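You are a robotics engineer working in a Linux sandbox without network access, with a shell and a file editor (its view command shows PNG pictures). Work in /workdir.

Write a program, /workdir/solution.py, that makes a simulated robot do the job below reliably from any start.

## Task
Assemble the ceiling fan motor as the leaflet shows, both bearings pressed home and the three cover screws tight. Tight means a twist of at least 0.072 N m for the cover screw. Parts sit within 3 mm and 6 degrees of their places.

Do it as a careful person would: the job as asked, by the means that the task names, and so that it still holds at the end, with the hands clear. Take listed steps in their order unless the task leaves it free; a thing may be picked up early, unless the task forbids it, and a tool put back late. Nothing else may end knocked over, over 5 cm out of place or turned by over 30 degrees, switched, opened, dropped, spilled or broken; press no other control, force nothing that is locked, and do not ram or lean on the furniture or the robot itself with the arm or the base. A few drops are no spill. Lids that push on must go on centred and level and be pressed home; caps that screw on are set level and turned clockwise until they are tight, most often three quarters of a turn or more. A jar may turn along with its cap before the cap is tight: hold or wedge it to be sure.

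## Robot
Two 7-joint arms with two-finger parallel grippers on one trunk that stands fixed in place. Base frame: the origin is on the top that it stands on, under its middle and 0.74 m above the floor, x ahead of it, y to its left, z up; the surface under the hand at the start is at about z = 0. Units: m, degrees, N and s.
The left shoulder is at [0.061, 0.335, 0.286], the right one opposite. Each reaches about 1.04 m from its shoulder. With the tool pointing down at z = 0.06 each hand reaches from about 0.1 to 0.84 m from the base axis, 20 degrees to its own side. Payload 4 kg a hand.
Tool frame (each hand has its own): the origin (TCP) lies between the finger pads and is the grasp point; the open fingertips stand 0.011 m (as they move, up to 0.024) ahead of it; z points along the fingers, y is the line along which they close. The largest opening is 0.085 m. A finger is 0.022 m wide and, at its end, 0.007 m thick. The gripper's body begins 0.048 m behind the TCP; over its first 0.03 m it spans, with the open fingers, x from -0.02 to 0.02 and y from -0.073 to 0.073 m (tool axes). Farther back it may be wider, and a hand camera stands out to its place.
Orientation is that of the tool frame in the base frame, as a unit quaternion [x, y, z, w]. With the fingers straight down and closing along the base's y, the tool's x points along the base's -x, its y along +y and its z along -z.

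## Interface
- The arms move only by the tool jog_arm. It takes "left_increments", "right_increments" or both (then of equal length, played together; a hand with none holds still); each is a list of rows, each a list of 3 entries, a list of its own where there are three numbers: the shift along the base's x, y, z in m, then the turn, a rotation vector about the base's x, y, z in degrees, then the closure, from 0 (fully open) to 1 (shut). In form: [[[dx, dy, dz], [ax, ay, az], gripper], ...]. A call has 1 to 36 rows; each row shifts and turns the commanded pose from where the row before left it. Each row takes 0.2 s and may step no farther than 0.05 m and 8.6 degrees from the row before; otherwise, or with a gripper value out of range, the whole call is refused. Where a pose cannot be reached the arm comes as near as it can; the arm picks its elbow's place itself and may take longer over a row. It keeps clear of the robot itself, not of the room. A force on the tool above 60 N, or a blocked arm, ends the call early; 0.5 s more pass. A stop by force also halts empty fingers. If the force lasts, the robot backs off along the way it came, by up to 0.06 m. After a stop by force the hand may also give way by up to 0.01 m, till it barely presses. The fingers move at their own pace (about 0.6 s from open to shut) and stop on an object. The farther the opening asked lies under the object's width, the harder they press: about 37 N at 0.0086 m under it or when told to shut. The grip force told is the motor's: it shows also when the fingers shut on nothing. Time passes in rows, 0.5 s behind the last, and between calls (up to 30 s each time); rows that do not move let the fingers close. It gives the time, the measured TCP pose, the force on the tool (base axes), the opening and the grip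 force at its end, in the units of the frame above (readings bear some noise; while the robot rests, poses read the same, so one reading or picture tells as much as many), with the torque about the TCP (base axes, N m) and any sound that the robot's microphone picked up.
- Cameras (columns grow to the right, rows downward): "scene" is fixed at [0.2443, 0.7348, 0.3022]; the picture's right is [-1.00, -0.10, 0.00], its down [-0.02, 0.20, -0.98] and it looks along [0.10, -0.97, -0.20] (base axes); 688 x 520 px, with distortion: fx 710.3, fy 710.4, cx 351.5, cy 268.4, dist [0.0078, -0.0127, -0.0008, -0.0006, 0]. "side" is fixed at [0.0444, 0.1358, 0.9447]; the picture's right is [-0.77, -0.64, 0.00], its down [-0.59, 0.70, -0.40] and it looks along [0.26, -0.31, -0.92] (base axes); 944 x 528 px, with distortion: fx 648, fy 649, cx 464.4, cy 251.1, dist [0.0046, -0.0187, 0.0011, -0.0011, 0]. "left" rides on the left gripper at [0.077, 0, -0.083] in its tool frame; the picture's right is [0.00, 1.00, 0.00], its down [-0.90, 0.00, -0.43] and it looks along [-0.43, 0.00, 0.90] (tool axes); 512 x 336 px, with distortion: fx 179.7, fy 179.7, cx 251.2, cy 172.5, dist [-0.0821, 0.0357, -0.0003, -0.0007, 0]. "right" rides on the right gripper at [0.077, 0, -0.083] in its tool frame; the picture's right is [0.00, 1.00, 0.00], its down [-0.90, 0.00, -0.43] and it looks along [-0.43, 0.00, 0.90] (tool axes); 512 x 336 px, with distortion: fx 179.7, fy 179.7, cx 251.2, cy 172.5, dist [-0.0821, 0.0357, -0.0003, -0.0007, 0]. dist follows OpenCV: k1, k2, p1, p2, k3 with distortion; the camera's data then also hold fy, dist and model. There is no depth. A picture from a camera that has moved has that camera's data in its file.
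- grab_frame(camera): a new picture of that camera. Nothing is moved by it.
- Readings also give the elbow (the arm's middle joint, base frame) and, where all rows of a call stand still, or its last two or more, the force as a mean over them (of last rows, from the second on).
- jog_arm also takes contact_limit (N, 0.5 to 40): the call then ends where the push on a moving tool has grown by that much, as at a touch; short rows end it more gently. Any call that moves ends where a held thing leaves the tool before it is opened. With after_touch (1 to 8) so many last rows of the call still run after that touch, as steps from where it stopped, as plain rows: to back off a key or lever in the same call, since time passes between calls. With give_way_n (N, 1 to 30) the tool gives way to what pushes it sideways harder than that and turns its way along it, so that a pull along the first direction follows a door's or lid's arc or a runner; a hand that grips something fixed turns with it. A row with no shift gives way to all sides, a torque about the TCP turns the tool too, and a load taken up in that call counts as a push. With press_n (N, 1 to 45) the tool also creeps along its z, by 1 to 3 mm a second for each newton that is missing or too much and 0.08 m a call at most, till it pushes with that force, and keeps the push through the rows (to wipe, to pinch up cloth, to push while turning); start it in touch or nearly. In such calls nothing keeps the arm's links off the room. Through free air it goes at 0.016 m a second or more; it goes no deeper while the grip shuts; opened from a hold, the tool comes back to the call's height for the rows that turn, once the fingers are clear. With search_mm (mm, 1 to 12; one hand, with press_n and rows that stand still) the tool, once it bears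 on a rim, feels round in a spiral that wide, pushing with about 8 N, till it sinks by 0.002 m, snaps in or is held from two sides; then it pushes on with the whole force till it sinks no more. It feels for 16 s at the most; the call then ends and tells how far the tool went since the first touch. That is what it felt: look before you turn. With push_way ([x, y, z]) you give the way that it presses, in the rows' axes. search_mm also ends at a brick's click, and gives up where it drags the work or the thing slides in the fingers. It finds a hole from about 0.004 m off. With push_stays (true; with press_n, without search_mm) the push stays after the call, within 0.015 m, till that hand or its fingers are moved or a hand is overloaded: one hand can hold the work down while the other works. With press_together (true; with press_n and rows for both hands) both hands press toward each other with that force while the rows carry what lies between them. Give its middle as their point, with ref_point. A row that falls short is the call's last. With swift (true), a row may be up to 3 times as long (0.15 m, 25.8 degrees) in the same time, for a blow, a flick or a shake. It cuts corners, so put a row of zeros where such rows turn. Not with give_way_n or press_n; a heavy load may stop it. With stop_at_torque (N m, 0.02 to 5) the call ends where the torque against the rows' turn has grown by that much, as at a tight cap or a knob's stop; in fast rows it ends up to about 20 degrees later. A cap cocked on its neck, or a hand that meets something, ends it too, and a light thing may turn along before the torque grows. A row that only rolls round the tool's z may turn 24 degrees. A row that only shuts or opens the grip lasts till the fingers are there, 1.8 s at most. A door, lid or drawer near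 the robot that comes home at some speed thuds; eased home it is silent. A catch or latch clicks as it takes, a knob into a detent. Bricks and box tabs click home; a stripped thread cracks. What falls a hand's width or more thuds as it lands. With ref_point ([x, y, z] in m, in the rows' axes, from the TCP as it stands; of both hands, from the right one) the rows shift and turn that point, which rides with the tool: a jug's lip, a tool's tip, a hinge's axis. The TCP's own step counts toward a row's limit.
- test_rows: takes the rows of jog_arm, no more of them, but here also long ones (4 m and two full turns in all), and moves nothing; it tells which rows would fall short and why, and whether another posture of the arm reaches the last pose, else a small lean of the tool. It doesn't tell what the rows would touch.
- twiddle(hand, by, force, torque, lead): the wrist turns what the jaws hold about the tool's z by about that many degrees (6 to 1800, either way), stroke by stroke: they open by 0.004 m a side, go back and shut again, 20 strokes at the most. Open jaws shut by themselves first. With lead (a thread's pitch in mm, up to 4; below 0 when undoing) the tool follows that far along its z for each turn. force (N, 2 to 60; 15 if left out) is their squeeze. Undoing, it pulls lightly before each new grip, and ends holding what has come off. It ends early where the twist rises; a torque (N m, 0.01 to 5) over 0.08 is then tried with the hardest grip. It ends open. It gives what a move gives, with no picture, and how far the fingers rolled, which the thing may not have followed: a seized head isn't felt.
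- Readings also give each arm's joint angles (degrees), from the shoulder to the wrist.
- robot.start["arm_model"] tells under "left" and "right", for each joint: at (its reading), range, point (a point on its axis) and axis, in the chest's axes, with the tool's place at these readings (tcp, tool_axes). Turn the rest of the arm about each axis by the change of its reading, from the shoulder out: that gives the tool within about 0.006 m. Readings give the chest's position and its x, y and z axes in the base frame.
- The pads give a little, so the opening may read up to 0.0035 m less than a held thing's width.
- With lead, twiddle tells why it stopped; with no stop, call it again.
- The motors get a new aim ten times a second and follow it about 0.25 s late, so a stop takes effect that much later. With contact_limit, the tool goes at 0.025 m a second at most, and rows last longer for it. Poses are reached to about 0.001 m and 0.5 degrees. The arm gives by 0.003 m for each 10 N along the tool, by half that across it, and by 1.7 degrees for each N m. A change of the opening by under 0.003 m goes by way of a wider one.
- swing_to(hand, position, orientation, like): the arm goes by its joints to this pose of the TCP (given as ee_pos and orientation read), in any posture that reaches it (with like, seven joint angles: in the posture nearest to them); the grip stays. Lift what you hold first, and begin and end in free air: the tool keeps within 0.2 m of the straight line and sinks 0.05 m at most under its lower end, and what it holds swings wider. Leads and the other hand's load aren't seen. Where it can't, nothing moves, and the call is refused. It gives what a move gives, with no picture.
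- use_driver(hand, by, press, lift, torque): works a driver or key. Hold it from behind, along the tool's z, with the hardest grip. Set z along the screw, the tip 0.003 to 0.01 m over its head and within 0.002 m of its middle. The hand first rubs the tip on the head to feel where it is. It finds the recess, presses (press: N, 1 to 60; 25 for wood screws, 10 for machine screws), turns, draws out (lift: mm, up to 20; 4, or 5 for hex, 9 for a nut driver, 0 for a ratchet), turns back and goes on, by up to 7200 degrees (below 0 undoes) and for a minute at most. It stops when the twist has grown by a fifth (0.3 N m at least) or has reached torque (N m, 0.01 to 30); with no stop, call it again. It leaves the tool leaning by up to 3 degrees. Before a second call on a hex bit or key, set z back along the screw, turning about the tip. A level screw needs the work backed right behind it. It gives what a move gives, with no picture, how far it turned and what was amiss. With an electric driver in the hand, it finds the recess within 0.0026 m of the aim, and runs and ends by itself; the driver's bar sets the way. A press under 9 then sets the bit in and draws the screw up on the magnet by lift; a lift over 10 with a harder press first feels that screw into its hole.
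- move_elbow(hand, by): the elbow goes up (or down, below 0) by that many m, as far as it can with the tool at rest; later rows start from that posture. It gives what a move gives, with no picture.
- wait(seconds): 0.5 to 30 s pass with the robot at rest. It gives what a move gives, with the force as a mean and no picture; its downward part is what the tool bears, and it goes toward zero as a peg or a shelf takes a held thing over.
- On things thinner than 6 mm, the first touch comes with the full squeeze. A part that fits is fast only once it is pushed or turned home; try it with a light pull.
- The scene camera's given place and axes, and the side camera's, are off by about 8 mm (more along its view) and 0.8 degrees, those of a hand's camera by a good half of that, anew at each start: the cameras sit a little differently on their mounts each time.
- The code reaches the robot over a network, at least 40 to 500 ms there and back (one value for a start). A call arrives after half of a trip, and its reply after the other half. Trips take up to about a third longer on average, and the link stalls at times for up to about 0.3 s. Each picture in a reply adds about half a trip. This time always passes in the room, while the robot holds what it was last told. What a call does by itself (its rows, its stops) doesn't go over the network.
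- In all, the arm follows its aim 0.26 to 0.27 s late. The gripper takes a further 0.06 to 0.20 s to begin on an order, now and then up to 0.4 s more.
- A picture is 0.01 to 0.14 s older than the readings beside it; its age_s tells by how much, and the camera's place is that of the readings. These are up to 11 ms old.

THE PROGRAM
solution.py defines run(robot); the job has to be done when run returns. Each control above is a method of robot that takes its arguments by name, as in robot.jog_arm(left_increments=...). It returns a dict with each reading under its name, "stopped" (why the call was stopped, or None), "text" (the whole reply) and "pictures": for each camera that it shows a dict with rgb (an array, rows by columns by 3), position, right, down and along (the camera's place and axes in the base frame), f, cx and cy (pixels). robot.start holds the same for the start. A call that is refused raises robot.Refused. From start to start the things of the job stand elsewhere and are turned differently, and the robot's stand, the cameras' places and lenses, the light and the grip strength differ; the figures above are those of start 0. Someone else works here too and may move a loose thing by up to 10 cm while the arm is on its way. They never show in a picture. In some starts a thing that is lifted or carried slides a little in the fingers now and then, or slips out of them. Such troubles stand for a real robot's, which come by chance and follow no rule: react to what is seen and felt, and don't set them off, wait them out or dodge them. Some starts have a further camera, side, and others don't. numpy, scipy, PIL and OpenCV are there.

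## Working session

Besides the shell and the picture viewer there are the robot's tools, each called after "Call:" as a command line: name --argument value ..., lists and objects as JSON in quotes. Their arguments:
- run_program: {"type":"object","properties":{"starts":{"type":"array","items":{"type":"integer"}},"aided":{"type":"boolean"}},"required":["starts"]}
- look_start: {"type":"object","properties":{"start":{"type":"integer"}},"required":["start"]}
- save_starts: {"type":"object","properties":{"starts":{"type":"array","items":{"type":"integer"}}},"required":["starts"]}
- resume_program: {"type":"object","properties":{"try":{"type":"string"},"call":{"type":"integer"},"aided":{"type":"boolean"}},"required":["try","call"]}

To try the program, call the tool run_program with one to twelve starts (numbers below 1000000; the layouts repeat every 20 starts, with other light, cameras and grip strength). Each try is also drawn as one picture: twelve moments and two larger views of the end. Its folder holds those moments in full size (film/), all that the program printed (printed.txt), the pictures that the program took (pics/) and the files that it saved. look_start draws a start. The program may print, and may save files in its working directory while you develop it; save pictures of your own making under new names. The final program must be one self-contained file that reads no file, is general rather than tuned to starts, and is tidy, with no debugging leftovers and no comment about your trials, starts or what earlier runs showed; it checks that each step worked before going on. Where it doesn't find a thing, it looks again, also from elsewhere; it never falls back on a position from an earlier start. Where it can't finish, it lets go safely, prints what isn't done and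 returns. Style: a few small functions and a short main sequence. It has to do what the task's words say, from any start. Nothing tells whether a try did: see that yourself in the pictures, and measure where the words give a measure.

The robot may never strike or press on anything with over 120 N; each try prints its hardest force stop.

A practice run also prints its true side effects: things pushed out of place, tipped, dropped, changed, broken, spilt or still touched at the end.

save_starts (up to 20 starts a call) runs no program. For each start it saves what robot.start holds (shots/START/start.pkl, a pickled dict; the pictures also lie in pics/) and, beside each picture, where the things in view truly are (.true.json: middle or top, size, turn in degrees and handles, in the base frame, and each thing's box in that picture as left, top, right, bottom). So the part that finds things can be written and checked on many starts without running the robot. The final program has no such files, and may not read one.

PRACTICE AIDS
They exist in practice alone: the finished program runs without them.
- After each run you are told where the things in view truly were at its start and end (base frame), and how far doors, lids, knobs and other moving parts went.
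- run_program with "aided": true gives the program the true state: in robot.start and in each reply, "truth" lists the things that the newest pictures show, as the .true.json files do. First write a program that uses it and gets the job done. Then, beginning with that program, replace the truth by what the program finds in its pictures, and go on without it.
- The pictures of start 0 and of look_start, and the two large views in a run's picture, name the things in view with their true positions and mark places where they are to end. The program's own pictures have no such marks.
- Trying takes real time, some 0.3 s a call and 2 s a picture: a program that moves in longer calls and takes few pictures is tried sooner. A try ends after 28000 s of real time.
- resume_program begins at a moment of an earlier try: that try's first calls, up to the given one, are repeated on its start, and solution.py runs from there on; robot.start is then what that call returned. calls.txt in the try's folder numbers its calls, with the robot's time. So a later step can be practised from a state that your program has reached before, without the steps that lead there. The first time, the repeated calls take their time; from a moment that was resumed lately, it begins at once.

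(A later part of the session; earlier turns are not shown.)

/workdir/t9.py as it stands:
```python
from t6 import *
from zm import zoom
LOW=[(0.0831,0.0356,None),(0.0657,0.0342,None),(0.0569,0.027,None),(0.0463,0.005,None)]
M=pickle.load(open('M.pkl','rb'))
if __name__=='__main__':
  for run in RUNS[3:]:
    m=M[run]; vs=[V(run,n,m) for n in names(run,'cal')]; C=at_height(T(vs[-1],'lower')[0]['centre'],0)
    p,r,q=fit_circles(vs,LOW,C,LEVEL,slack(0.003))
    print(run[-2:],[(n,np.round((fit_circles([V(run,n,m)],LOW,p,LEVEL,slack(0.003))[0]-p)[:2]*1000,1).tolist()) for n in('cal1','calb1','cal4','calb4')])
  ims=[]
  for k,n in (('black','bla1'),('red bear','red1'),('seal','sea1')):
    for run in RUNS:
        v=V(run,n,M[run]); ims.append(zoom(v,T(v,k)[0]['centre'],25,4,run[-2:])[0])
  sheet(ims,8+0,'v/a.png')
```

```bash
cd /workdir && cat src/vision.py src/dev.py src/collect.py
```

```text
CAMERA_IN_TOOL = np.array([0.077, 0.0, -0.083])
CAMERA_AXES = turn('y', -25.5) * turn('z', 90)
LEVEL = Rot.identity()
LIGHTER, REDDER = np.array([1.0, 0, 0]), np.array([0, 1.0, -0.4])


def ramp(value, low, high):
    return np.clip((value - low) / (high - low), 0, 1)


def colour_classes(image):
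    """For each kind of surface, how much each pixel looks like it."""
    red, green, blue = np.moveaxis(cv2.GaussianBlur(image, (0, 0), 0.6), -1, 0)
    greenness = (green - np.maximum(red, blue)) / (green + 10)
    warmth, hue = (red - blue) / (red + 10), (green - blue) / np.maximum(red - blue, 1)
    table = ramp(greenness, 0.015, 0.07)
    ruddy = ramp(-greenness, 0.12, 0.28) * ramp(-hue, -0.5, -0.42)
    grey = (1 - table) * ramp(greenness, -0.26, -0.16)
    return dict(table=table, thing=1 - table, grey=grey,
                ruddy=ruddy, other=1 - ruddy, coloured=1 - grey, wood=ramp(warmth, 0.25, 0.4) * ramp(hue, 0.42, 0.5),
                yellow=ramp(warmth, 0.62, 0.74) * ramp(hue, 0.48, 0.56))


class View:
    """A picture of the hand camera. mount is the camera's true place and turn relative to its given ones."""

    def __init__(self, picture, opening, mount):
        self.image = picture['rgb'].astype(np.float32)
        self.classes = colour_classes(self.image)
        self.tones = self.image @ np.float32([[0.33, 1.2, 0], [0.34, -1.2, 0.8], [0.33, 0, -0.8]])
        self.given_pos = np.array(picture['position'])
        self.given_rot = Rot.from_matrix(np.array([picture['right'], picture['down'], picture['along']]).T)
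        self.tool_rot = self.given_rot * CAMERA_AXES.inv()
        self.tool_pos = self.given_pos - self.tool_rot.apply(CAMERA_IN_TOOL)
        self.focal = np.array([picture['f'], picture.get('fy', picture['f'])])
        self.middle = np.array([picture['cx'], picture['cy']])
        self.lens = picture.get('dist', np.zeros(5))
        self.opening, self.mount = opening, mount

    @property
    def eye(self):
        return self.given_pos + self.given_rot.apply(self.mount[:3])

    def project(self, points):
        local = (points - self.eye) @ (self.given_rot * Rot.from_rotvec(self.mount[3:])).as_matrix()
        depth = np.maximum(local[..., 2], 1e-3)
        x, y = local[..., 0] / depth, local[..., 1] / depth
        k1, k2, p1, p2 = self.lens[:4]
        r2 = x * x + y * y
        gain = 1 + r2 * (k1 + k2 * r2)
        return self.middle + self.focal * np.stack([x * gain + 2 * p1 * x * y + p2 * (r2 + 2 * x * x),
                                                    y * gain + 2 * p2 * x * y + p1 * (r2 + 2 * y * y)], -1)

    def shows(self, points, margin=0.002):
        """Which points lie in the picture and not behind the fingers."""
        pixels = self.project(points)
        seen = np.all((pixels > 3) & (pixels < np.array(self.image.shape[1::-1]) - 4), -1)
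        eye, local = ((p - self.tool_pos) @ self.tool_rot.as_matrix() for p in (self.eye, points))
        for face in (0.011, 0.0, -0.011):
            share = (eye[0] - face) / np.maximum(eye[0] - local[..., 0], 1e-6)
            side = abs(eye[1] + share * (local[..., 1] - eye[1])) - self.opening / 2
            back = fingertip(self.opening) + margin - eye[2] - share * (local[..., 2] - eye[2])
            finger = (back > 0) & (side > -margin) & (side < 0.009 + margin + 0.6 * back)
            seen &= ~((share < 1) & (finger | (back > 0.058)))
        return seen

    def sample(self, image, pixels):
        pixels = np.clip(pixels, -1e3, 1e4).astype(np.float32)
        return cv2.remap(image, pixels[..., 0], pixels[..., 1], cv2.INTER_CUBIC, borderMode=cv2.BORDER_REPLICATE)


def grid(middle, half, step):
    """Level points round middle, rows along x and columns along y."""
    offsets = np.arange(-round(half / step), round(half / step) + 1) * step
    return middle + np.stack(np.meshgrid(offsets, offsets, [0.0], indexing='ij'), -1)[:, :, 0]


def band_scores(views, bands, points):
    """At each grid point, how well the rings (inner, outer, height, kind of surface) round it match the pictures."""
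    step = points[1, 0, 0] - points[0, 0, 0]
    product = 1.0
    for inner, outer, height, kind in bands:
        radius = np.linalg.norm(grid(np.zeros(3), outer + step, step), axis=-1)
        kernel = np.float32(ramp(radius, inner - step / 2, inner + step / 2) * ramp(-radius, -outer - step / 2, -outer + step / 2))
        match = weight = 0.0
        for view in views:
            raised = points + UP * height
            seen = view.shows(raised, 0.004) * ramp((view.eye[2] - raised[..., 2]) / np.linalg.norm(raised - view.eye, axis=-1), 0.4, 0.8) ** 2
            match, weight = match + seen * view.sample(view.classes[kind], view.project(raised)), weight + seen
        match, weight = (cv2.filter2D(np.float32(m), -1, kernel / kernel.sum(), borderType=cv2.BORDER_CONSTANT) for m in (match, weight))
        share = np.clip(match, 0, None) / np.maximum(weight, 0.25)
        product = product * (0.25 + 0.75 * share if kind == 'table' else share)
    return product


def peaks(scores, points, apart, count):
    """The best places as (score, point), none within apart of a better one."""
    scores, found = scores.copy(), []
    for _ in range(count):
        best = np.unravel_index(scores.argmax(), scores.shape)
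        found.append((scores[best], points[best]))
        scores[np.linalg.norm(points - points[best], axis=-1) < apart] = -np.inf
    return found


def circle_points(radius, height, count):
    angles = np.linspace(0, 2 * np.pi, count, endpoint=False)
    return np.stack([radius * np.cos(angles), radius * np.sin(angles), np.full(count, height)], -1)


def find_edges(view, pos, rot, circle, reach):
    """Follows a circle of a part; gives its points, the edges found near them, their normals and strengths.

    A circle is (radius, height, change), change being how the colour goes on crossing it outward, or None for any way.
    """
    radius, height, change = circle
    local = circle_points(radius, height, int(np.clip(radius * 2400, 32, 120)))
    world = pos + rot.apply(local)
    pixels = view.project(world)
    along = np.roll(pixels, -1, 0) - np.roll(pixels, 1, 0)
    along /= np.linalg.norm(along, axis=1, keepdims=True) + 1e-9
    across = along[:, ::-1] * [-1, 1]
    offsets = np.arange(-reach - 0.5, reach + 0.51, 0.25)
    lines = pixels[:, None] + across[:, None] * offsets[:, None]
    profile = sum(view.sample(view.tones, lines + along[:, None] * shift) for shift in (-0.7, 0, 0.7)) / 3
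    slope = profile[:, 4:] - profile[:, :-4]
    slope = np.linalg.norm(slope, axis=-1) if change is None else slope @ change
    best, each = slope.argmax(1), np.arange(len(slope))
    keep = (best > 0) & (best < slope.shape[1] - 1) & view.shows(world)
    best = np.clip(best, 1, slope.shape[1] - 2)
    before, peak, after = (slope[each, best + i] for i in (-1, 0, 1))
    where = offsets[best + 2] + 0.125 * (before - after) / np.minimum(before - 2 * peak + after, -1e-6)
    keep &= peak > 3
    return local[keep], (pixels + across * where[:, None])[keep], across[keep], ramp(peak[keep], 0, 16)


def fit_circles(views, circles, pos, rot, play, reaches=(3, 2, 1.5), mount_play=0.0):
    """Moves a part till its circles lie on edges in the views; gives its place, its turn and the share of points that fit.

    play holds the expected error of the first guess along each free way, as rows of shift and turn.
    With mount_play the camera's mount is fitted too.
    """
    play, mount = np.atleast_2d(play), views[0].mount
    first_mount, values = mount.copy(), np.zeros(len(play) + (6 if mount_play else 0))

    def place(values):
        if mount_play:
            mount[:] = first_mount + values[-6:] * mount_play * np.repeat([1, 2], 3)
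        change = values[:len(play)] @ play
        return pos + change[:3], Rot.from_rotvec(change[3:]) * rot

    def misses(values):
        p, r = place(values)
        return np.concatenate([np.sum((view.project(p + r.apply(local)) - edge) * normal, 1) for view, (local, edge, normal, _) in marks])

    for reach in reaches:
        marks = [(view, [np.concatenate(column) for column in zip(*(find_edges(view, *place(values), c, reach) for c in circles))])
                 for view in views]
        strength = np.concatenate([mark[3] for _, mark in marks])
        if len(strength) < 8:
            return pos, rot, 0.0
        scale = reach / 4
        values = least_squares(lambda v: np.r_[np.sqrt(strength) * np.arctan(misses(v) / scale) * scale / 0.5, v], values, max_nfev=12).x
    p, r = place(values)
    possible = sum(view.shows(p + r.apply(circle_points(c[0], c[1], int(np.clip(c[0] * 2400, 32, 120))))).sum()
                   for view in views for c in circles)
    return p, r, np.sum(strength * (abs(misses(values)) < 0.6)) / max(possible, 1)


def slack(shift, rise=0.0, tilt=0.0):
    """Play of a part that stands on something: sideways, up and down, and in its tilt."""
    rows = np.diag([shift, shift, rise, np.radians(tilt), np.radians(tilt), 0])
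    return rows[rows.any(1)]


import pickle, time
TRUTH = {}
def note(arm):
    for t in arm.reading.get('truth', []):
        TRUTH[t['name'] + ('%.2f' % t['centre'][1] if t['name'] == 'cover screw' else '')] = t
def snap(arm, name):
    r = arm.robot.grab_frame(camera=arm.side); p = r['pictures'][arm.side]
    for t in r.get('truth', []):
        TRUTH[t['name'] + ('%.2f' % t['centre'][1] if t['name'] == 'cover screw' else '')] = t
    pickle.dump({'pic': p, 'pos': arm.pos, 'quat': arm.rot.as_quat(), 'width': arm.width, 'joints': arm.reading[arm.side + '_joint angles'], 'truth': r.get('truth'), 'all': dict(TRUTH)}, open(name + '.pkl', 'wb'))
    return p
def true(name):
    return [t for k, t in TRUTH.items() if name in k and 'leaflet' not in k]

def run(robot):
    t0 = time.time()
    arm, left = Arm(robot, 'right'), Arm(robot, 'left')
    note(arm)
    left.play(left.rows(left.arc(left.shoulder * [1, 1, 0] + 0.3 * toward(-20) + UP * 0.42, facing(-20), 0.42)))
    arm.move(at_height(arm.pos, 0.38))
    home = at_height(arm.shoulder, 0.36) + 0.40 * toward(0)
    try:
        arm.reading = robot.swing_to(hand='right', position=home.tolist(), orientation=facing(0).as_quat().tolist(), like=[0, 10, 0, 90, 0, 80, 0])
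    except robot.Refused as e:
        print('REFUSED', e)
    def view(az, r, lean, name):
        p = at_height(arm.shoulder, 0.34) + r * toward(az)
        arm.travel(p, facing(az, lean)); snap(arm, name)
    for i, (az, r, lean) in enumerate([(5, 0.37, -3), (-35, 0.37, -5), (-10, 0.56, 12), (40, 0.37, -3)]):
        view(az, r, lean, 'sv%d' % i)
    C = np.array(true('lower')[0]['centre']); kit = true('lower')[0]['yaw'] + 90
    D = C + 0.145 * toward(kit) - 0.048 * toward(kit + 90)
    if abs(kit) < 10:
        left.play(left.rows(left.arc(left.shoulder * [1, 1, 0] + 0.3 * toward(70) + UP * 0.42, facing(70), 0.42)))
    view(68, 0.46, 0, 'sv4')
    base = arm.posts
    leaf = [[*(C + u * toward(kit) + v * toward(kit + 90))[:2], 0.04, top] for u, top in ((0.23, 0.07), (0.28, 0.15), (0.34, 0.27)) for v in np.arange(-0.18, 0.19, 0.06)]
    size = {'lower': (0.1, 0.036), 'upper': (0.084, 0.042), 'rotor': (0.064, 0.018), 'wound': (0.05, 0.12), 'black bear': (0.016, 0.01), 'red bear': (0.018, 0.011), 'seal': (0.016, 0.01)}
    def posts(skip=None):
        arm.posts = np.vstack([base, leaf, [[*D[:2], 0.014, 0.161]], [[*true(n)[0]['centre'][:2], *s] for n, s in size.items() if n != skip and true(n)]])
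    posts()
    az = arm.azimuth(C); rs = np.random.RandomState(1)
    for i, (rel, lean, d) in enumerate([(-120, 0, 0.13), (-60, 22, 0.13), (0, -15, 0.14), (0, 20, 0.19), (60, 20, 0.12), (120, -10, 0.12)]):
        R = facing(az + rel, lean)
        p = at_height(C, 0.02) - R.apply([0.0 + 0.012, 0, d])
        try:
            arm.travel(p, R); snap(arm, 'cal%d' % i)
        except Trouble as e: print('TROUBLE', i, e)
        g = clearance(p, R, arm.balls(), arm.posts)
        if i in (1, 4):
            a = arm.pos; arm.reading = robot.wait(seconds=0.5); b = arm.pos; pc = snap(arm, 'calb%d' % i); arm.rest(2)
            print('settle', np.round(1000 * (b - a), 1), np.round(1000 * (arm.pos - b), 1), np.round(1000 * arm.rot.inv().apply(pc['position'] - b), 1))
    for name, z, w, op, off in (('black bear', 0.005, 0.032, 0.055, 0), ('rotor', 0.003, 0.013, 0.035, 0.0575), ('red bear', 0.002, 0.035, 0.06, 0), ('upper', 0.029, 0.043, 0.07, 0), ('seal', 0.002, 0.032, 0.055, 0)):
        if not true(name): print('never seen', name); continue
        P = np.array(true(name)[0]['centre']); az = arm.azimuth(P); posts(name)
        opts = []
        for rel in range(-150, 151, 15):
            for lean in (0, 8, -8, 15, -15, 22, -22, 30, -30, 38, -38):
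                R = facing(az + rel, lean)
                for s in ((1, -1) if off else (0,)):
                    tipc = at_height(P, z + 0.011 * abs(np.sin(np.radians(lean)))) + R.apply([0, s * off, 0])
                    opts.append((abs(lean) / 2, tipc - R.apply([0, 0, fingertip(w)]), R))
        try:
            t1 = time.process_time()
            p, R = arm.choose(opts, op, 0.06)
            print(name[:3], 'rel %d lean %d gap %.3f' % (wrap(heading_of(R) - az), np.degrees(np.arcsin(R.apply([1, 0, 0])[2])), clearance(p, R, arm.balls(op), arm.posts)), end=' | ')
            posts()
            q = at_height(P, 0.01) - R.apply([0.012, 0, 0.14 if off or name == 'upper' else 0.10])
            arm.travel(arm.within_reach(q, R), R); snap(arm, name[:3] + '0')
            q = arm.within_reach(p + UP * 0.05, R)
            arm.travel(q, R); snap(arm, name[:3] + '1')
        except Trouble as e: print(name, 'TROUBLE', e, arm.why[:200])
    posts()
    for name, P, views in (('wound', np.array(true('wound')[0]['centre']), [(-80, -5, 0.125), (0, 15, 0.125), (80, -5, 0.125)]),
                           ('screws', at_height(C, 0.045) + 0.145 * toward(kit) + 0.015 * toward(kit + 90), None)):
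        for i in range(3):
            if views:
                rel, lean, d = views[i]; R = facing(arm.azimuth(P) + rel, lean)
                q = P - R.apply([0.02, 0, d])
            else:
                R = facing(kit + 90, (-20, 0, -20)[i]) if i < 3 else None
                q = P - R.apply([0.012, 0, (0.10, 0.16, 0.06)[i]])
            try:
                arm.travel(arm.within_reach(q, R), R); snap(arm, name[:3] + str(i))
            except Trouble as e: print(name, 'TROUBLE', e)
    arm.travel(at_height(arm.pos, 0.25), arm.rot)
    print('t', arm.reading['t'], arm.reading['right_joint angles'], 'real', round(time.time() - t0))
```

```bash
cd /workdir && cat dv.py t5.py t13.py t14.py sh.py zm.py tab.py; ls runs
```

```text
import sys,glob,pickle,os,time
exec(open('/workdir/src/motion.py').read()); exec(open('/workdir/src/'+os.environ.get('VIS','vision0.py')).read())
from vw import load,sheet
np.set_printoptions(precision=4,suppress=True,linewidth=170)
RUNS=sorted(glob.glob('runs/012_*'))+sorted(glob.glob('runs/013_*'))
def V(run,n,m=None):
    d=load(run,n); v=View(d['pic'],d['width'],np.zeros(6) if m is None else m); v.d=d; return v
def T(v,name):
    return [t for k,t in v.d['all'].items() if name in k and 'leaflet' not in k]
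def names(run,pre): return sorted(os.path.basename(f)[:-4] for f in glob.glob(f'{run}/{pre}[0-9]*.pkl'))
def plane(c,z,half,step):
    a=np.arange(-half,half+1e-9,step); X,Y=np.meshgrid(c[0]-a,c[1]-a,indexing='ij'); return np.stack([X,Y,np.full_like(X,z)],-1)
def bgr(a): return np.clip(a,0,255).astype(np.uint8)[...,::-1].copy()
import os; os.environ['VIS']='vision.py'
from dv import *
B=dict(lower=[(0,0.044,0.005,'grey'),(0.066,0.081,0.036,'grey'),(0.085,0.094,0.022,'wood'),(0.112,0.13,0,'table')],
 upper=[(0.024,0.064,0.018,'ruddy'),(0.066,0.082,0.005,'thing'),(0.092,0.108,0,'table')],
 rotor=[(0.053,0.062,0.017,'grey'),(0,0.038,0,'table'),(0.074,0.09,0,'table')],
 wound=[(0.024,0.044,0.05,'ruddy'),(0,0.016,0.048,'other'),(0.056,0.072,0.04,'other'),(0.07,0.09,0,'table')],
 small=[(0.008,0.015,0.009,'thing'),(0.024,0.036,0.003,'table'),(0.024,0.03,0.003,'table')],
 screwdr=[(0,0.009,0.095,'yellow'),(0,0.009,0.125,'yellow'),(0,0.009,0.152,'yellow')])
if __name__=='__main__':
  for run in RUNS[3:]:
    vs=[V(run,n) for n in names(run,'sv')]; last=vs[-1]
    P=grid(np.array([0.42,-0.2,0]),0.57,0.003); out=[]; t0=time.time()
    for k,b in B.items():
        sc=band_scores(vs,b,P)
        pk=peaks(sc,P,0.03 if k=='small' else 0.07,5 if k=='small' else 2)
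        tr=[(t['name'][:3],np.array(t['centre'])) for n in ([k] if k!='small' else ['bearing','seal']) for t in T(last,n)]
        s=k[:3]+':'
        for v,p in pk:
            d=[np.linalg.norm((c-p)[:2]) for _,c in tr]; i=np.argmin(d)
            s+=' %.2f'%v+('(%s%d)'%(tr[i][0] if k=='small' else '',d[i]*1000) if d[i]<0.03 else 'x')
        out.append(s)
    print(run[-2:],' | '.join(out),'%.1fs'%(time.time()-t0))
from t12 import *
L,Rd=LIGHTER,REDDER
STA=[(0.0445,0.043,-Rd),(0.022,0.043,Rd),(0.05,0.038,None),(0.007,0.115,None)]
COP=[(0.024,0.043,0.044,'ruddy'),(0,0.018,0.042,'other'),(0.05,0.062,0.04,'other')]
def align(a,b):
    a,b=a/np.linalg.norm(a),b/np.linalg.norm(b); c=np.cross(a,b); return Rot.from_quat([*c,1+a@b])
def stator(vs,guess,STA):
    P=grid(guess,0.09,0.002); s,p=peaks(band_scores(vs,COP,P),P,0.1,1)[0]
    z0=STA[0][1]; coils=[(r,z-z0,c) for r,z,c in STA]
    c,r,q=fit_circles(vs,coils[:2],p+UP*0.044,LEVEL,slack(0.004,0.006,12),(5,4,3))
    ln=0.115-z0; cap=grid(c,0.045,0.001); cap[...,2]+=np.sqrt(np.maximum(ln**2-np.sum((cap-c)**2,-1),0))
    pk=peaks(band_scores(vs,[(0,0.006,0,'grey'),(0.009,0.012,0,'coloured')],cap),cap,0.012,2); top=pk[0][1]
    c2,r2,q2=fit_circles(vs,coils,c,align(UP,top-c),slack(0.002,0.002,2),(3,2,1.5,1.5))
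    return c2-r2.apply(UP)*z0,r2,(s,q,pk[0][0],pk[1][0],q2,np.degrees(np.arccos(r.apply(UP)@r2.apply(UP))))
if __name__=='__main__':
  for it in range(2):
    sets=[]; ims=[]
    for run in RUNS:
        vs=[V(run,'wou%d'%i,M[run]) for i in range(3)]; t=T(vs[-1],'wound')[0]; C=np.array(t['centre'])
        if run[-2:]=='37': vs=vs[1:]
        p,r,info=stator(vs,at_height(C,0),STA); ax=r.apply(UP)
        if it: print(run[-2:],'tilt %.1f (%d)'%(np.degrees(np.arccos(ax[2])),t['tilt']),'foot z %.1f'%(p[2]*1000),'err',np.round((p+ax*0.0575-C)*1000,1),np.round(info,2))
        sets.append((vs,p,r))
        im,draw=zoom(vs[1],p+ax*0.06,55,3,run[-2:])
        for c in STA: draw(p+r.apply(circle_points(c[0],c[1],30)),(255,255,0))
        ims.append(im)
    STA=refit_circles(sets,STA[:3])+STA[3:]; refit_circles(sets,STA[3:])
  sheet(ims,5,'v/a.png')
from t13 import *
STA=[(0.0456,0.039,-Rd),(0.023,0.038,Rd),(0.0501,0.0338,None),(0.0072,0.1145,None)]
def stator(vs,guess,STA):
    P=grid(guess,0.09,0.002); s,p=peaks(band_scores(vs,COP,P),P,0.1,1)[0]
    z0=0.039; coils=[(r,z-z0,c) for r,z,c in STA]
    c,r,q=fit_circles(vs,coils[:2],p+UP*0.04,LEVEL,slack(0.004,0.006,12),(6,5,4))
    c,r,q=fit_circles(vs,coils[:3],c,r,slack(0.002,0.002,5),(3,2,2))
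    ln=0.115-z0; cap=grid(c+ln*r.apply(UP),0.021,0.001); cap[...,2]=c[2]+np.sqrt(np.maximum(ln**2-np.sum((cap-c)[...,:2]**2,-1),0))
    sc=band_scores(vs,[(0,0.006,0,'grey'),(0.009,0.012,0,'coloured')],cap)[13:-13,13:-13]
    pk=peaks(sc,cap[13:-13,13:-13],0.006,2); top=pk[0][1]
    c2,r2,q2=fit_circles(vs,coils,c,align(UP,top-c),slack(0.002,0.002,2),(3,2,1.5,1.5))
    return c2-r2.apply(UP)*z0,r2,(s,q,pk[0][0],pk[1][0],q2,np.degrees(np.arccos(r.apply(UP)[2])),np.degrees(np.arccos(r.apply(UP)@r2.apply(UP))))
if __name__=='__main__':
    sets=[]; ims=[]
    for run in RUNS:
        vs=[V(run,'wou%d'%i,M[run]) for i in range(3)]; t=T(vs[-1],'wound')[0]; C=np.array(t['centre'])
        if run[-2:]=='37': vs=vs[1:]
        p,r,info=stator(vs,at_height(C,0),STA); ax=r.apply(UP)
        print(run[-2:],'tilt %.1f (%d)'%(np.degrees(np.arccos(ax[2])),t['tilt']),'foot z %.1f'%(p[2]*1000),'err',np.round((p+ax*0.0575-C)*1000,1),np.round(info,2))
        sets.append((vs,p,r))
        im,draw=zoom(vs[1],p+ax*0.06,55,3,run[-2:])
        for c in STA: draw(p+r.apply(circle_points(c[0],c[1],30)),(255,255,0))
        ims.append(im)
    refit_circles(sets,STA)
    sheet(ims,5,'v/a.png')
import sys
from vw import *
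run=sys.argv[1]; names=sys.argv[3:]; cols=int(sys.argv[2])
ims=[]
for n in names:
    r,n=(n.split(':') if ':' in n else (run,n))
    if not r.startswith('runs'): r='runs/'+r
    im=load(r,n)['pic']['rgb'][:,:,::-1].copy(); cv2.putText(im,r[5:]+' '+n,(4,18),0,0.5,(0,255,255),1); ims.append(im)
sheet(ims,cols,'v/a.png')
from dv import *
def zoom(v,P,half=60,z=4,tag=''):
    u=v.project(np.array(P,float)); M=np.array([[1/z,0,u[0]-half],[0,1/z,u[1]-half]])
    im=cv2.warpAffine(bgr(v.image),M,(2*half*z,2*half*z),flags=cv2.INTER_CUBIC|cv2.WARP_INVERSE_MAP)
    cv2.putText(im,tag,(4,16),0,0.5,(0,255,255),1)
    def draw(Q,col=(255,0,255)):
        for p in v.project(np.array(Q,float)).reshape(-1,2): cv2.circle(im,tuple(np.round((p-u+half)*z).astype(int).tolist()),1,col,-1)
    return im,draw
if __name__=='__main__':
    ims=[]
    for s in (21,32,39,37):
        run='runs/013_start%d'%s
        for n in ('wou0','wou1','wou2'):
            v=V(run,n); ims.append(zoom(v,T(v,'wound')[0]['centre'],60,4,'%d %s'%(s,n))[0])
    sheet([ims[i] for i in (0,3,6,9,1,4,7,10,2,5,8,11)],4,'v/a.png')
import json,glob,pickle,numpy as np
for s in range(20):
    th={}
    cams=[]
    for f in sorted(glob.glob(f'shots/{s}/pics/*.true.json')):
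        cams.append(f.split('_')[-1].split('.')[0])
        for t in json.load(open(f))['things']:
            th[(t['name'],tuple(t['centre']))]=t
    st=pickle.load(open(f'shots/{s}/start.pkl','rb'))
    print('=== start',s,len(cams), 'L',st['left_ee_pos'],'R',st['right_ee_pos'], 'scene',st['pictures']['scene']['position'])
    out=[]
    for k in sorted(th):
        t=th[k]
        if 'sleeve' in k[0] or k[0]=='cover screw' or 'screwdr' in k[0]: continue
        out.append('%s(%.3f,%.3f,%.3f|%d|%d)'%(''.join(w[:3] for w in t['name'].split()),*t['centre'],t['yaw'],t['tilt']))
    print('    ',' '.join(out))
002_start0
003_start0
004_start0
005_start0
006_start0
007_start0
008_start0
009_start0
010_start0
011_start14
011_start2
011_start3
011_start4
012_start14
012_start5
012_start8
013_start21
013_start22
013_start24
013_start26
013_start29
013_start30
013_start31
013_start32
013_start33
013_start37
013_start38
013_start39
```

```bash
cd /workdir && cat lib0.py vw.py t12.py; ls runs/009_start0 | head -80; ls runs/010_start0 | head -60; ls runs/008_start0 | head -60;  ls runs/007_start0 | head -60
```

```text
import numpy as np, cv2, pickle
from scipy.spatial.transform import Rotation as Rot
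DOWN = Rot.from_quat([0,1,0,0])
def down(yaw=0.0, pitch=0.0):
    return Rot.from_euler('z', yaw, degrees=True) * Rot.from_euler('y', -pitch, degrees=True) * DOWN
class Bot:
    def __init__(s, robot):
        s.r = robot; s.last = robot.start; s.grip = {'left':0.0,'right':0.0}; s.n=0
    def pos(s,h): return np.array(s.last[h+'_ee_pos'],float)
    def rot(s,h): return Rot.from_quat(s.last[h+'_orientation'])
    def force(s,h): return np.array(s.last[h+'_contact_force'],float)
    def jog(s,h,rows,**k):
        s.last = s.r.jog_arm(**{h+'_increments':rows},**k); return s.last
    def move(s,h,p=None,R=None,g=None,step=0.045,turn=8.0,**k):
        p0,R0=s.pos(h),s.rot(h)
        d=(np.array(p,float)-p0) if p is not None else np.zeros(3)
        a=(R*R0.inv()).as_rotvec(degrees=True) if R is not None else np.zeros(3)
        if g is not None: s.grip[h]=g
        n=int(max(1,np.ceil(np.linalg.norm(d)/step),np.ceil(np.linalg.norm(a)/turn)))
        rows=[[(d/n).tolist(),(a/n).tolist(),s.grip[h]]]*n
        for i in range(0,n,36):
            r=s.jog(h,rows[i:i+36],**k)
            if r['stopped']: break
        return r
    def snap(s,cam,name):
        r=s.r.grab_frame(camera=cam); p=r['pictures'][cam]
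        pickle.dump({'pic':p,'read':{k:v for k,v in r.items() if k!='pictures'}},open(name+'.pkl','wb'))
        return p
def st(b,h,tag=''):
    r=b.last; print(tag,r['t'],r[h+'_ee_pos'],np.round((b.rot(h)*DOWN.inv()).as_rotvec(degrees=True),1),'F',r[h+'_contact_force'],'T',r[h+'_ft_torque'],'w',r[h+'_grip_width'],r[h+'_grip_force'],(r['stopped'] or '')[:60],[ (k,v) for k,v in r.items() if not k.startswith(('left','right','chest','stopped')) and k not in('t','text','pictures','stopped','truth')])
def tru(b,name,show=True):
    t=[t for t in b.last['truth'] if name in t['name']]
    if show: print('   TRUE',[(x['name'],x['centre'],x['yaw'],x['tilt'],x['foot_top_z']) for x in t])
    return t
def tip(w): return float(np.interp(w,[0,0.013,0.032,0.043,0.06,0.085],[0.0239,0.0243,0.0237,0.0223,0.0189,0.011]))
def G(w): return 1-w/0.085
def settle(b,h,p,R=None,tol=0.0005,n=6,**k):
    b.move(h,p,R,**k)
    for i in range(n):
        e=np.array(p)-b.pos(h)
        if np.linalg.norm(e)<tol: break
        b.move(h,b.pos(h)+0.8*e)
def still(b,h,n=3,g=None,**k):
    if g is not None: b.grip[h]=g
    return b.jog(h,[[[0,0,0],[0,0,0],b.grip[h]]]*n,**k)
def up(b,h,dz,**k): return b.move(h,b.pos(h)+[0,0,dz],**k)
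def lower(b,h,z,lim=4,step=0.002,tag='touch'):
    p=b.pos(h); b.move(h,[p[0],p[1],z],contact_limit=lim,step=step); st(b,h,tag)
def pick(b,h,name,z,w,opening,yaw=0,off=(0,0),hi=0.2,i=0):
    p=tru(b,name,0)[i]['centre']
    b.move(h,[p[0]+off[0],p[1]+off[1],hi],down(yaw),g=G(opening)); b.snap(h,name[:5]+'0');p=tru(b,name,0)[i]['centre']
    b.move(h,[p[0]+off[0],p[1]+off[1],z+tip(w)+0.03],down(yaw)); b.snap(h,name[:5]+'1');p=tru(b,name)[i]['centre']
    settle(b,h,[p[0]+off[0],p[1]+off[1],z+tip(w)],down(yaw)); st(b,h,'at')
    still(b,h,4,g=1); st(b,h,'grip')
    up(b,h,0.03,step=0.006); st(b,h,'lift'); b.snap(h,name[:5]+'2'); tru(b,name)
def over(b,h,name,C,z0,z1,R=None,off=(0,0)):
    b.move(h,[C[0]+off[0],C[1]+off[1],z0],R); b.snap(h,name[:5]+'3'); p=tru(b,name)[0]['centre']
    settle(b,h,[*(b.pos(h)[:2]+C-p[:2]),z1]); b.snap(h,name[:5]+'4'); tru(b,name)
import pickle,cv2,numpy as np,sys,glob
def load(run,n): return pickle.load(open(f'{run}/{n}.pkl','rb'))
def sheet(ims,cols,out):
    h=max(i.shape[0] for i in ims); w=max(i.shape[1] for i in ims)
    ims=[cv2.copyMakeBorder(i,0,h-i.shape[0],0,w-i.shape[1],cv2.BORDER_CONSTANT) for i in ims]
    while len(ims)%cols: ims.append(np.zeros_like(ims[0]))
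    cv2.imwrite(out,np.vstack([np.hstack(ims[i:i+cols]) for i in range(0,len(ims),cols)]))
def crop(run,n,half=(110,90),z=3,c=(251,172)):
    im=load(run,n)['pic']['rgb'][:,:,::-1]
    im=im[max(0,c[1]-half[1]):c[1]+half[1],c[0]-half[0]:c[0]+half[0]]
    im=cv2.resize(cv2.rotate(im.copy(),cv2.ROTATE_180),None,fx=z,fy=z,interpolation=cv2.INTER_CUBIC)
    cv2.putText(im,n,(4,18),0,0.6,(0,255,255),2); return im
from t9 import *
L,Rd=LIGHTER,REDDER
VAR={'black':('bla',[[(0.0136,0.01,L),(0.0077,0.01,-L)],[(0.0136,0.01,L),(0.0077,0.01,-L),(0.0158,0.0097,-2*Rd)],[(0.0158,0.0097,-2*Rd),(0.006,0.0097,2*Rd)],[(0.0136,0.01,L),(0.0077,0.01,-L),(0.0158,0.0097,-2*Rd),(0.006,0.0097,2*Rd)]]),
'red bear':('red',[[(0.0153,0.011,-Rd),(0.0097,0.011,Rd)]]),
'seal':('sea',[[(0.0158,0.0097,None),(0.008,0.0097,None)],[(0.0158,0.0097,-2*Rd-0.2*L),(0.008,0.0097,L+Rd)]]),
'rotor':('rot',[[(0.064,0.0166,-2*Rd),(0.051,0.0166,2*Rd)],[(0.064,0.0166,-2*Rd-0.3*L),(0.051,0.0166,2*Rd+0.3*L)],[(0.064,0.0166,-Rd-L),(0.051,0.0166,Rd+L)]]),
'upper':('upp',[[(0.0845,0.004,-Rd),(0.0421,0.0224,L),(0.0465,0.0217,-L),(0.0083,0.0417,L)],[(0.0845,0.004,None),(0.0421,0.0224,L),(0.0465,0.0217,-L),(0.0083,0.0417,L)]])}
def refit_circles(sets,circles,reach=1.5,fixz=False):
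    out=[]
    for c in circles:
        for it in range(3):
            obs=[(v,p,r,*find_edges(v,p,r,c,reach)) for vs,p,r in sets for v in vs]
            def res(x):
                return np.concatenate([np.sum((v.project(p+r.apply(l*[x[0]/c[0],x[0]/c[0],0]+[0,0,c[1] if fixz else x[1]]))-e)*n,1)*np.sqrt(s) for v,p,r,l,e,n,s in obs])
            x=least_squares(res,c[:2],loss='cauchy',f_scale=0.3,x_scale=0.001); c=(x.x[0],c[1] if fixz else x.x[1],c[2])
        S=np.concatenate([o[-1] for o in obs]); print('      r %.4f z %.4f n/view %.0f  strength %.2f mad %.2f'%(*c[:2],len(S)/len(obs),S.mean(),np.median(abs(x.fun)/np.sqrt(S))))
        out.append(c)
    return out
if __name__=='__main__':
  for k,(pre,variants) in VAR.items():
    print(k); data=[]
    for run in RUNS:
        if k=='rotor' and run[-2:]=='24': continue
        vs=[V(run,pre+str(i),M[run]) for i in (0,1)]; C=at_height(T(vs[-1],k)[0]['centre'],0); big=k in B
        P=grid(C+[0.005,-0.004,0],0.12 if big else 0.05,0.002 if big else 0.001)
        data.append((vs,C,[peaks(band_scores([v],B[k] if big else B['small'],P),P,0.1,1)[0][1] for v in vs]))
    for circ in variants:
        sets=[];D=[];E=[];Q=[]
        for vs,C,p0 in data:
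            o=[fit_circles([v],circ,p,LEVEL,slack(0.003),(6,4,3,2,1.5) if big else (4,3,2,1.5)) for v,p in zip(vs,p0)]
            D.append(1000*np.linalg.norm(o[0][0]-o[1][0])); E.append(1000*vs[1].tool_rot.inv().apply(o[1][0]-C)[0]); Q.append(min(o[0][2],o[1][2]))
            if D[-1]<2: sets.append((vs,o[1][0],LEVEL))
        print('  D',np.round(D,1),'Ex mean %.2f sd %.2f'%(np.mean(E),np.std(E)),'q min %.2f med %.2f'%(min(Q),np.median(Q)))
        refit_circles(sets,circ,fixz=k not in('upper','rotor'))
calls.txt
film.png
printed.txt
sc0_0.pkl
sc0_1.pkl
sc0_2.pkl
sc0_3.pkl
sc0_4.pkl
sc0_5.pkl
sc0_6.pkl
sc1_0.pkl
sc1_1.pkl
sc1_2.pkl
sc1_3.pkl
sc1_4.pkl
sc1_5.pkl
sc1_6.pkl
sc2_0.pkl
sc2_1.pkl
sc2_2.pkl
sc2_3.pkl
sc2_4.pkl
sc2_5.pkl
sc2_6.pkl
solution.py
calls.txt
d0.pkl
d0_4.pkl
d0_5.pkl
d0_6.pkl
d1.pkl
d1_4.pkl
d1_5.pkl
d1_6.pkl
d2.pkl
d2_4.pkl
d2_5.pkl
d2_6.pkl
d3.pkl
film.png
printed.txt
solution.py
calls.txt
film.png
printed.txt
solution.py
u5.pkl
u7.pkl
upper0.pkl
upper1.pkl
upper2.pkl
upper3.pkl
upper4.pkl
a7.pkl
calls.txt
film.png
large0.pkl
large1.pkl
large2.pkl
large3.pkl
large4.pkl
printed.txt
r5.pkl
r6.pkl
r7.pkl
rotor0.pkl
rotor1.pkl
rotor2.pkl
rotor3.pkl
rotor4.pkl
s5.pkl
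s6.pkl
small0.pkl
small1.pkl
small2.pkl
solution.py
t5.pkl
t7.pkl
wound0.pkl
wound1.pkl
wound2.pkl
wound3.pkl
wound4.pkl
```

View /workdir/start0/pics/000_side.png

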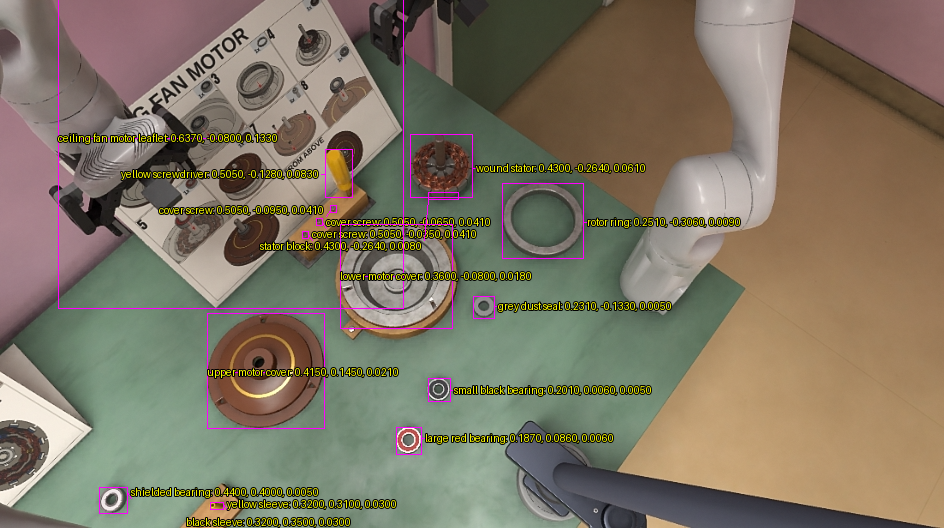

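View /workdir/start0/pics/000_scene.png

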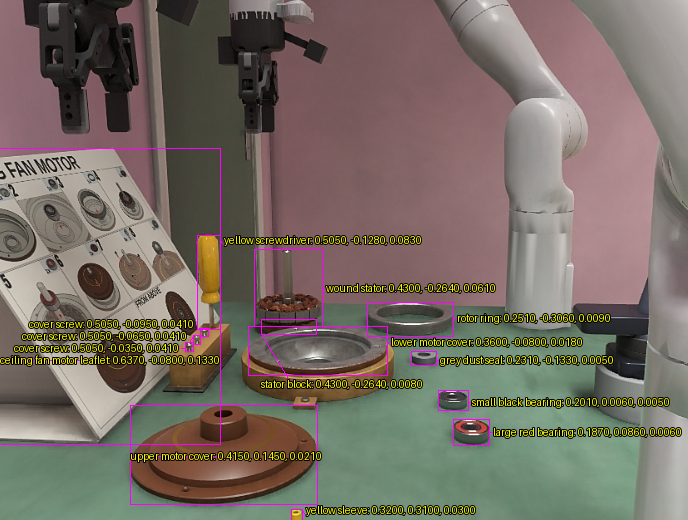

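```bash
cd /workdir && for r in 007 008 009 010; do echo "=== $r"; sed -n '/^def run/,$p' runs/${r}_start0/solution.py; done; cut -c1-230 runs/010_start0/printed.txt | head -50
```

```text
=== 007
def run(robot):
    b=Bot(robot); h='right'; C=np.array([0.36,-0.08])
    b.move('left',[0.40,0.35,0.33])
    pick(b,h,'small black',0.005,0.032,0.055); up(b,h,0.03)
    b.move(h,[*C,0.09]); settle(b,h,[*C,0.047]); st(b,h,'over')
    lower(b,h,0.033); tru(b,'small black')
    still(b,h,3,g=G(0.045)); up(b,h,0.02); st(b,h,'released')
    still(b,h,3,g=G(0.016)); settle(b,h,[*C,0.05])
    lower(b,h,0.035,lim=3,step=0.001)
    still(b,h,5,press_n=25); st(b,h,'press')
    up(b,h,0.1); b.snap(h,'a7'); tru(b,'small black')
    pick(b,h,'rotor',0.005,0.013,0.035,90,(0.0575,0)); up(b,h,0.05)
    over(b,h,'rotor',C,0.11,0.073,off=(0.0575,0))
    lower(b,h,0.055); b.snap(h,'r5'); tru(b,'rotor')
    still(b,h,3,g=G(0.03)); st(b,h,'rel'); up(b,h,0.03); b.snap(h,'r6'); tru(b,'rotor'); tru(b,'lower')
    still(b,h,3,g=1); lower(b,h,0.06); still(b,h,5,press_n=15); st(b,h,'press');up(b,h,0.1);b.snap(h,'r7'); tru(b,'rotor'); tru(b,'lower')
    b.move(h,[0.36,-0.1,0.22])
    pick(b,h,'wound',0.085,0.015,0.045); up(b,h,0.05)
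    over(b,h,'wound',C,0.19,0.145)
    lower(b,h,0.105); b.snap(h,'s5'); tru(b,'wound')
    still(b,h,5,press_n=15); st(b,h,'press'); tru(b,'wound')
    still(b,h,3,g=G(0.045)); st(b,h,'rel'); up(b,h,0.09); b.snap(h,'s6'); tru(b,'wound'); tru(b,'lower')
    still(b,h,3,g=1); b.move(h,[*C,0.16]); lower(b,h,0.14); still(b,h,5,press_n=20); st(b,h,'press'); up(b,h,0.06); tru(b,'wound')
    pick(b,h,'large red',0.002,0.035,0.06); up(b,h,0.13)
    over(b,h,'large red',C,0.19,0.157)
    lower(b,h,0.07); b.snap(h,'t5'); tru(b,'large red')
    still(b,h,5,press_n=10); st(b,h,'press'); tru(b,'large red')
    still(b,h,3,g=G(0.05)); up(b,h,0.015); st(b,h,'released');tru(b,'large red')
    still(b,h,3,g=G(0.02)); lower(b,h,0.07,lim=3,step=0.001)
    still(b,h,5,press_n=25); st(b,h,'press'); tru(b,'large red')
    still(b,h,3,g=G(0.05)); up(b,h,0.11); b.snap(h,'t7'); tru(b,'large red')
=== 008
def run(robot):
    b=Bot(robot); h='right'; C=np.array([0.36,-0.08])
    pick(b,h,'upper',0.029,0.042,0.07,yaw=20); up(b,h,0.11)
    over(b,h,'upper',C,0.19,0.18,R=down(0))
    lower(b,h,0.08); b.snap(h,'u5'); tru(b,'upper')
    still(b,h,5,press_n=15); st(b,h,'press'); tru(b,'upper')
    still(b,h,3,g=G(0.06)); up(b,h,0.02); st(b,h,'released');tru(b,'upper')
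    still(b,h,3,g=G(0.022)); lower(b,h,0.09,lim=3,step=0.001)
    still(b,h,5,press_n=25); st(b,h,'press'); tru(b,'upper')
    still(b,h,3,g=G(0.05)); up(b,h,0.09); b.snap(h,'u7'); tru(b,'upper'); tru(b,'lower')
=== 009
def run(robot):
    b=Bot(robot); h='right'; C=np.array([0.3605,-0.0795])
    hp=np.array([0.004,0,0.0213])
    for k,(y,phi) in enumerate(((-0.035,180),(-0.095,60),(-0.065,-60))):
        R=down(-90,15); s=np.array([0.505,y,0.047])
        b.move(h,[0.45,-0.03,0.22],down(-60,15),g=G(0.022))
        b.move(h,s-R.apply(hp)+[0,0.02,0.12],R)
        b.move(h,s-R.apply(hp)+[0,0.005,0.03],R); b.snap(h,'sc%d_0'%k)
        settle(b,h,s-R.apply(hp),R,contact_limit=4); st(b,h,'at'); b.snap(h,'sc%d_1'%k)
        still(b,h,4,g=1); st(b,h,'grip')
        up(b,h,0.02,step=0.004); st(b,h,'lift'); b.snap(h,'sc%d_2'%k); tru(b,'cover screw')
        b.move(h,b.pos(h)+[0,0.02,0.1])
        b.move(h,[0.38,-0.06,0.2])
        if phi==-60: b.move(h,None,down(-170,15))
        R=down(phi-180,15); H=C+0.0745*np.array([np.cos(np.radians(phi)),np.sin(np.radians(phi))])
        b.move(h,np.r_[H,0.18]-R.apply(hp),R)
        b.move(h,np.r_[H,0.07]-R.apply(hp),R); b.snap(h,'sc%d_3'%k)
        t=min(tru(b,'cover screw'),key=lambda t:np.linalg.norm(t['centre'][:2]-H))
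        settle(b,h,np.r_[H,0.058]-R.apply(hp),R); st(b,h,'over'); b.snap(h,'sc%d_4'%k); tru(b,'cover screw')
        lower(b,h,b.pos(h)[2]-0.016,lim=2.5,step=0.001); b.snap(h,'sc%d_5'%k); print(b.pos(h)+R.apply(hp)); tru(b,'cover screw')
        still(b,h,3,g=G(0.018)); st(b,h,'rel'); up(b,h,0.03); b.snap(h,'sc%d_6'%k); tru(b,'cover screw')
        up(b,h,0.11)
        if phi==-60: b.move(h,None,down(-170,15))
=== 010
def run(robot):
    b=Bot(robot); h='right'; C=np.array([0.360,-0.080])
    b.move(h,[0.45,-0.1,0.26],down(-60),g=G(0.06)); b.snap(h,'d0')
    p=tru(b,'screwdriver')[0]['centre']
    b.move(h,[p[0],p[1],0.21],down(0)); b.snap(h,'d1')
    settle(b,h,[p[0],p[1],0.135],down(0)); st(b,h,'at'); b.snap(h,'d2')
    still(b,h,4,g=1); st(b,h,'grip')
    up(b,h,0.06,step=0.006); st(b,h,'lift'); b.snap(h,'d3'); tru(b,'screwdriver')
    for k,phi in enumerate((180,60,-60)):
        H=C+0.0745*np.array([np.cos(np.radians(phi)),np.sin(np.radians(phi))])
        up(b,h,0.28-b.pos(h)[2])
        b.move(h,[*H,0.28],down(0)); b.move(h,[*H,0.2],down(0));b.snap(h,'d%d_4'%k); p=tru(b,'screwdriver')[0]['centre']
        settle(b,h,[*(b.pos(h)[:2]+H-p[:2]),0.051+0.131+0.006],down(0)); st(b,h,'over'); b.snap(h,'d%d_5'%k); tru(b,'screwdriver')
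        for i in range(3):
            b.last=robot.use_driver(hand=h,by=3600,press=10,lift=4,torque=0.12); st(b,h,'drive'); b.snap(h,'d%d_6'%k); tru(b,'cover screw'); tru(b,'screwdriver'); tru(b,'lower')
            if b.last['stopped']: break
        if k==0: print(b.last['text'])
    up(b,h,0.05)
   TRUE [('yellow screwdriver', [0.504, -0.128, 0.083], -90.0, 2, [0.004, 0.161])]
at 305.4 [0.5037, -0.1281, 0.1356] [ 0.1 -0.3 -0.3] F [0.3, -0.8, 0.8] T [-0.01, 0.01, -0.01] w 0.0596 0.1  []
grip 307.4 [0.5037, -0.1279, 0.1359] [-0.1 -0.3 -0.3] F [0.4, -1.5, 0.5] T [-0.1, -0.02, -0.01] w 0.0262 36.9  []
lift 310.0 [0.5035, -0.1275, 0.1968] [ 0.1 -0.3 -0.3] F [-0.1, -0.5, -0.1] T [0.02, -0.02, 0.01] w 0.0262 36.4  []
   TRUE [('yellow screwdriver', [0.504, -0.128, 0.143], -90.0, 1, [0.065, 0.222])]
   TRUE [('yellow screwdriver', [0.286, -0.08, 0.148], -90.0, 1, [0.069, 0.227])]
over 317.3 [0.285, -0.0803, 0.1881] [ 0.1 -0.1 -0.5] F [0.0, 0.3, -1.2] T [-0.01, 0.0, 0.0] w 0.0262 36.4  []
   TRUE [('yellow screwdriver', [0.286, -0.081, 0.135], -90.0, 1, [0.056, 0.214])]
drive 384.7 [0.2867, -0.0806, 0.1843] [-0.1  0.4 90.1] F [-0.9, 0.6, -0.3] T [-0.05, 0.01, -0.01] w 0.0262 35.9  [('turned', 542.0)]
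   TRUE [('cover screw', [0.287, -0.08, 0.041], -5.0, 0, [0.033, 0.049]), ('cover screw', [0.398, -0.143, 0.043], 118.0, 0, [0.035, 0.051]), ('cover screw', [0.397, -0.015, 0.043], -119.0, 0, [0.035, 0.051])]
   TRUE [('yellow screwdriver', [0.287, -0.081, 0.131], 0.0, 0, [0.053, 0.21])]
   TRUE [('lower motor cover', [0.361, -0.079, 0.018], -89.0, 0, [0.0, 0.036])]
drive 434.1 [0.2856, -0.0813, 0.1811] [ -0.3   0.3 101.7] F [-0.4, 1.0, -0.3] T [-0.01, -0.01, -0.02] w 0.0262 36.7  [('turned', 909.0)]
   TRUE [('cover screw', [0.287, -0.08, 0.039], -84.0, 0, [0.031, 0.047]), ('cover screw', [0.398, -0.143, 0.043], 118.0, 0, [0.035, 0.051]), ('cover screw', [0.397, -0.015, 0.043], -119.0, 0, [0.035, 0.051])]
   TRUE [('yellow screwdriver', [0.285, -0.081, 0.128], 12.0, 0, [0.049, 0.206])]
   TRUE [('lower motor cover', [0.361, -0.079, 0.018], -90.0, 0, [0.0, 0.036])]
drive 480.2 [0.2861, -0.0801, 0.1748] [   1.1    0.6 -118.7] F [0.9, 0.2, 1.3] T [-0.05, -0.01, 0.0] w 0.0262 36.3 the twist has grown [('turned', 768.0)]
   TRUE [('cover screw', [0.287, -0.08, 0.038], -29.0, 0, [0.03, 0.046]), ('cover screw', [0.398, -0.143, 0.043], 118.0, 0, [0.035, 0.051]), ('cover screw', [0.397, -0.015, 0.043], -119.0, 0, [0.035, 0.051])]
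   TRUE [('yellow screwdriver', [0.286, -0.08, 0.121], 152.0, 0, [0.043, 0.2])]
   TRUE [('lower motor cover', [0.361, -0.079, 0.018], -90.0, 0, [0.0, 0.036])]
t: 480.2
left_ee_pos: [0.3992, 0.3472, 0.3298]
left_orientation: [0.0, 1.0, -0.001, 0.0]
left_contact_force: [0.0, -0.4, 0.4]
left_ft_torque: [-0.02, 0.0, 0.04]
left_grip_width: 0.0851
left_grip_force: 0.0
left_joint angles: [-48.6, 8.7, -52.1, 96.5, 6.9, 78.2, 175.4]
left_elbow: [0.095, 0.3786, 0.702]
right_ee_pos: [0.2861, -0.0801, 0.1748]
right_orientation: [0.86, 0.51, 0.008, -0.004]
right_contact_force: [0.9, 0.2, 1.3]
right_ft_torque: [-0.05, -0.01, 0.0]
right_grip_width: 0.0262
right_grip_force: 36.3
right_joint angles: [5.2, 22.4, -54.9, 117.3, 23.9, 50.8, -11.8]
right_elbow: [0.2171, -0.323, 0.6759]
chest position: [0.0001, 0.0001, 0.2861]
chest axes: [[1.0, 0.0, 0.0], [0.0, 1.0, 0.0], [0.0, 0.0, 1.0]]
turned: 768.0
stopped: the twist has grown
   TRUE [('yellow screwdriver', [0.399, -0.017, 0.148], -89.0, 1, [0.069, 0.227])]
over 490.5 [0.3971, -0.0157, 0.1878] [-0.1  0.1 -0.3] F [-0.4, -0.3, -1.3] T [0.01, 0.02, 0.0] w 0.0262 36.1  []
   TRUE [('yellow screwdriver', [0.398, -0.016, 0.135], -90.0, 1, [0.056, 0.213])]
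drive 550.0 [0.3948, -0.0163, 0.183] [-0.5  0.9 32.5] F [0.0, -0.8, -0.9] T [0.03, -0.02, 0.0] w 0.0262 35.9  [('turned', 846.0)]
   TRUE [('cover screw', [0.287, -0.08, 0.038], -29.0, 0, [0.03, 0.046]), ('cover screw', [0.398, -0.143, 0.043], 118.0, 0, [0.035, 0.051]), ('cover screw', [0.397, -0.015, 0.041], 118.0, 0, [0.033, 0.049])]
   TRUE [('yellow screwdriver', [0.395, -0.016, 0.129], -57.0, 1, [0.051, 0.208])]
   TRUE [('lower motor cover', [0.361, -0.079, 0.018], -90.0, 0, [0.0, 0.036])]
drive 598.1 [0.3949, -0.0149, 0.181] [-1.2  1.8 44.4] F [0.2, 0.7, -0.1] T [0.03, -0.09, 0.0] w 0.0262 36.3  [('turned', 818.0)]
   TRUE [('cover screw', [0.287, -0.08, 0.038], -29.0, 0, [0.03, 0.046]), ('cover screw', [0.398, -0.143, 0.043], 118.0, 0, [0.035, 0.051]), ('cover screw', [0.397, -0.015, 0.039], 40.0, 0, [0.031, 0.047])]
```

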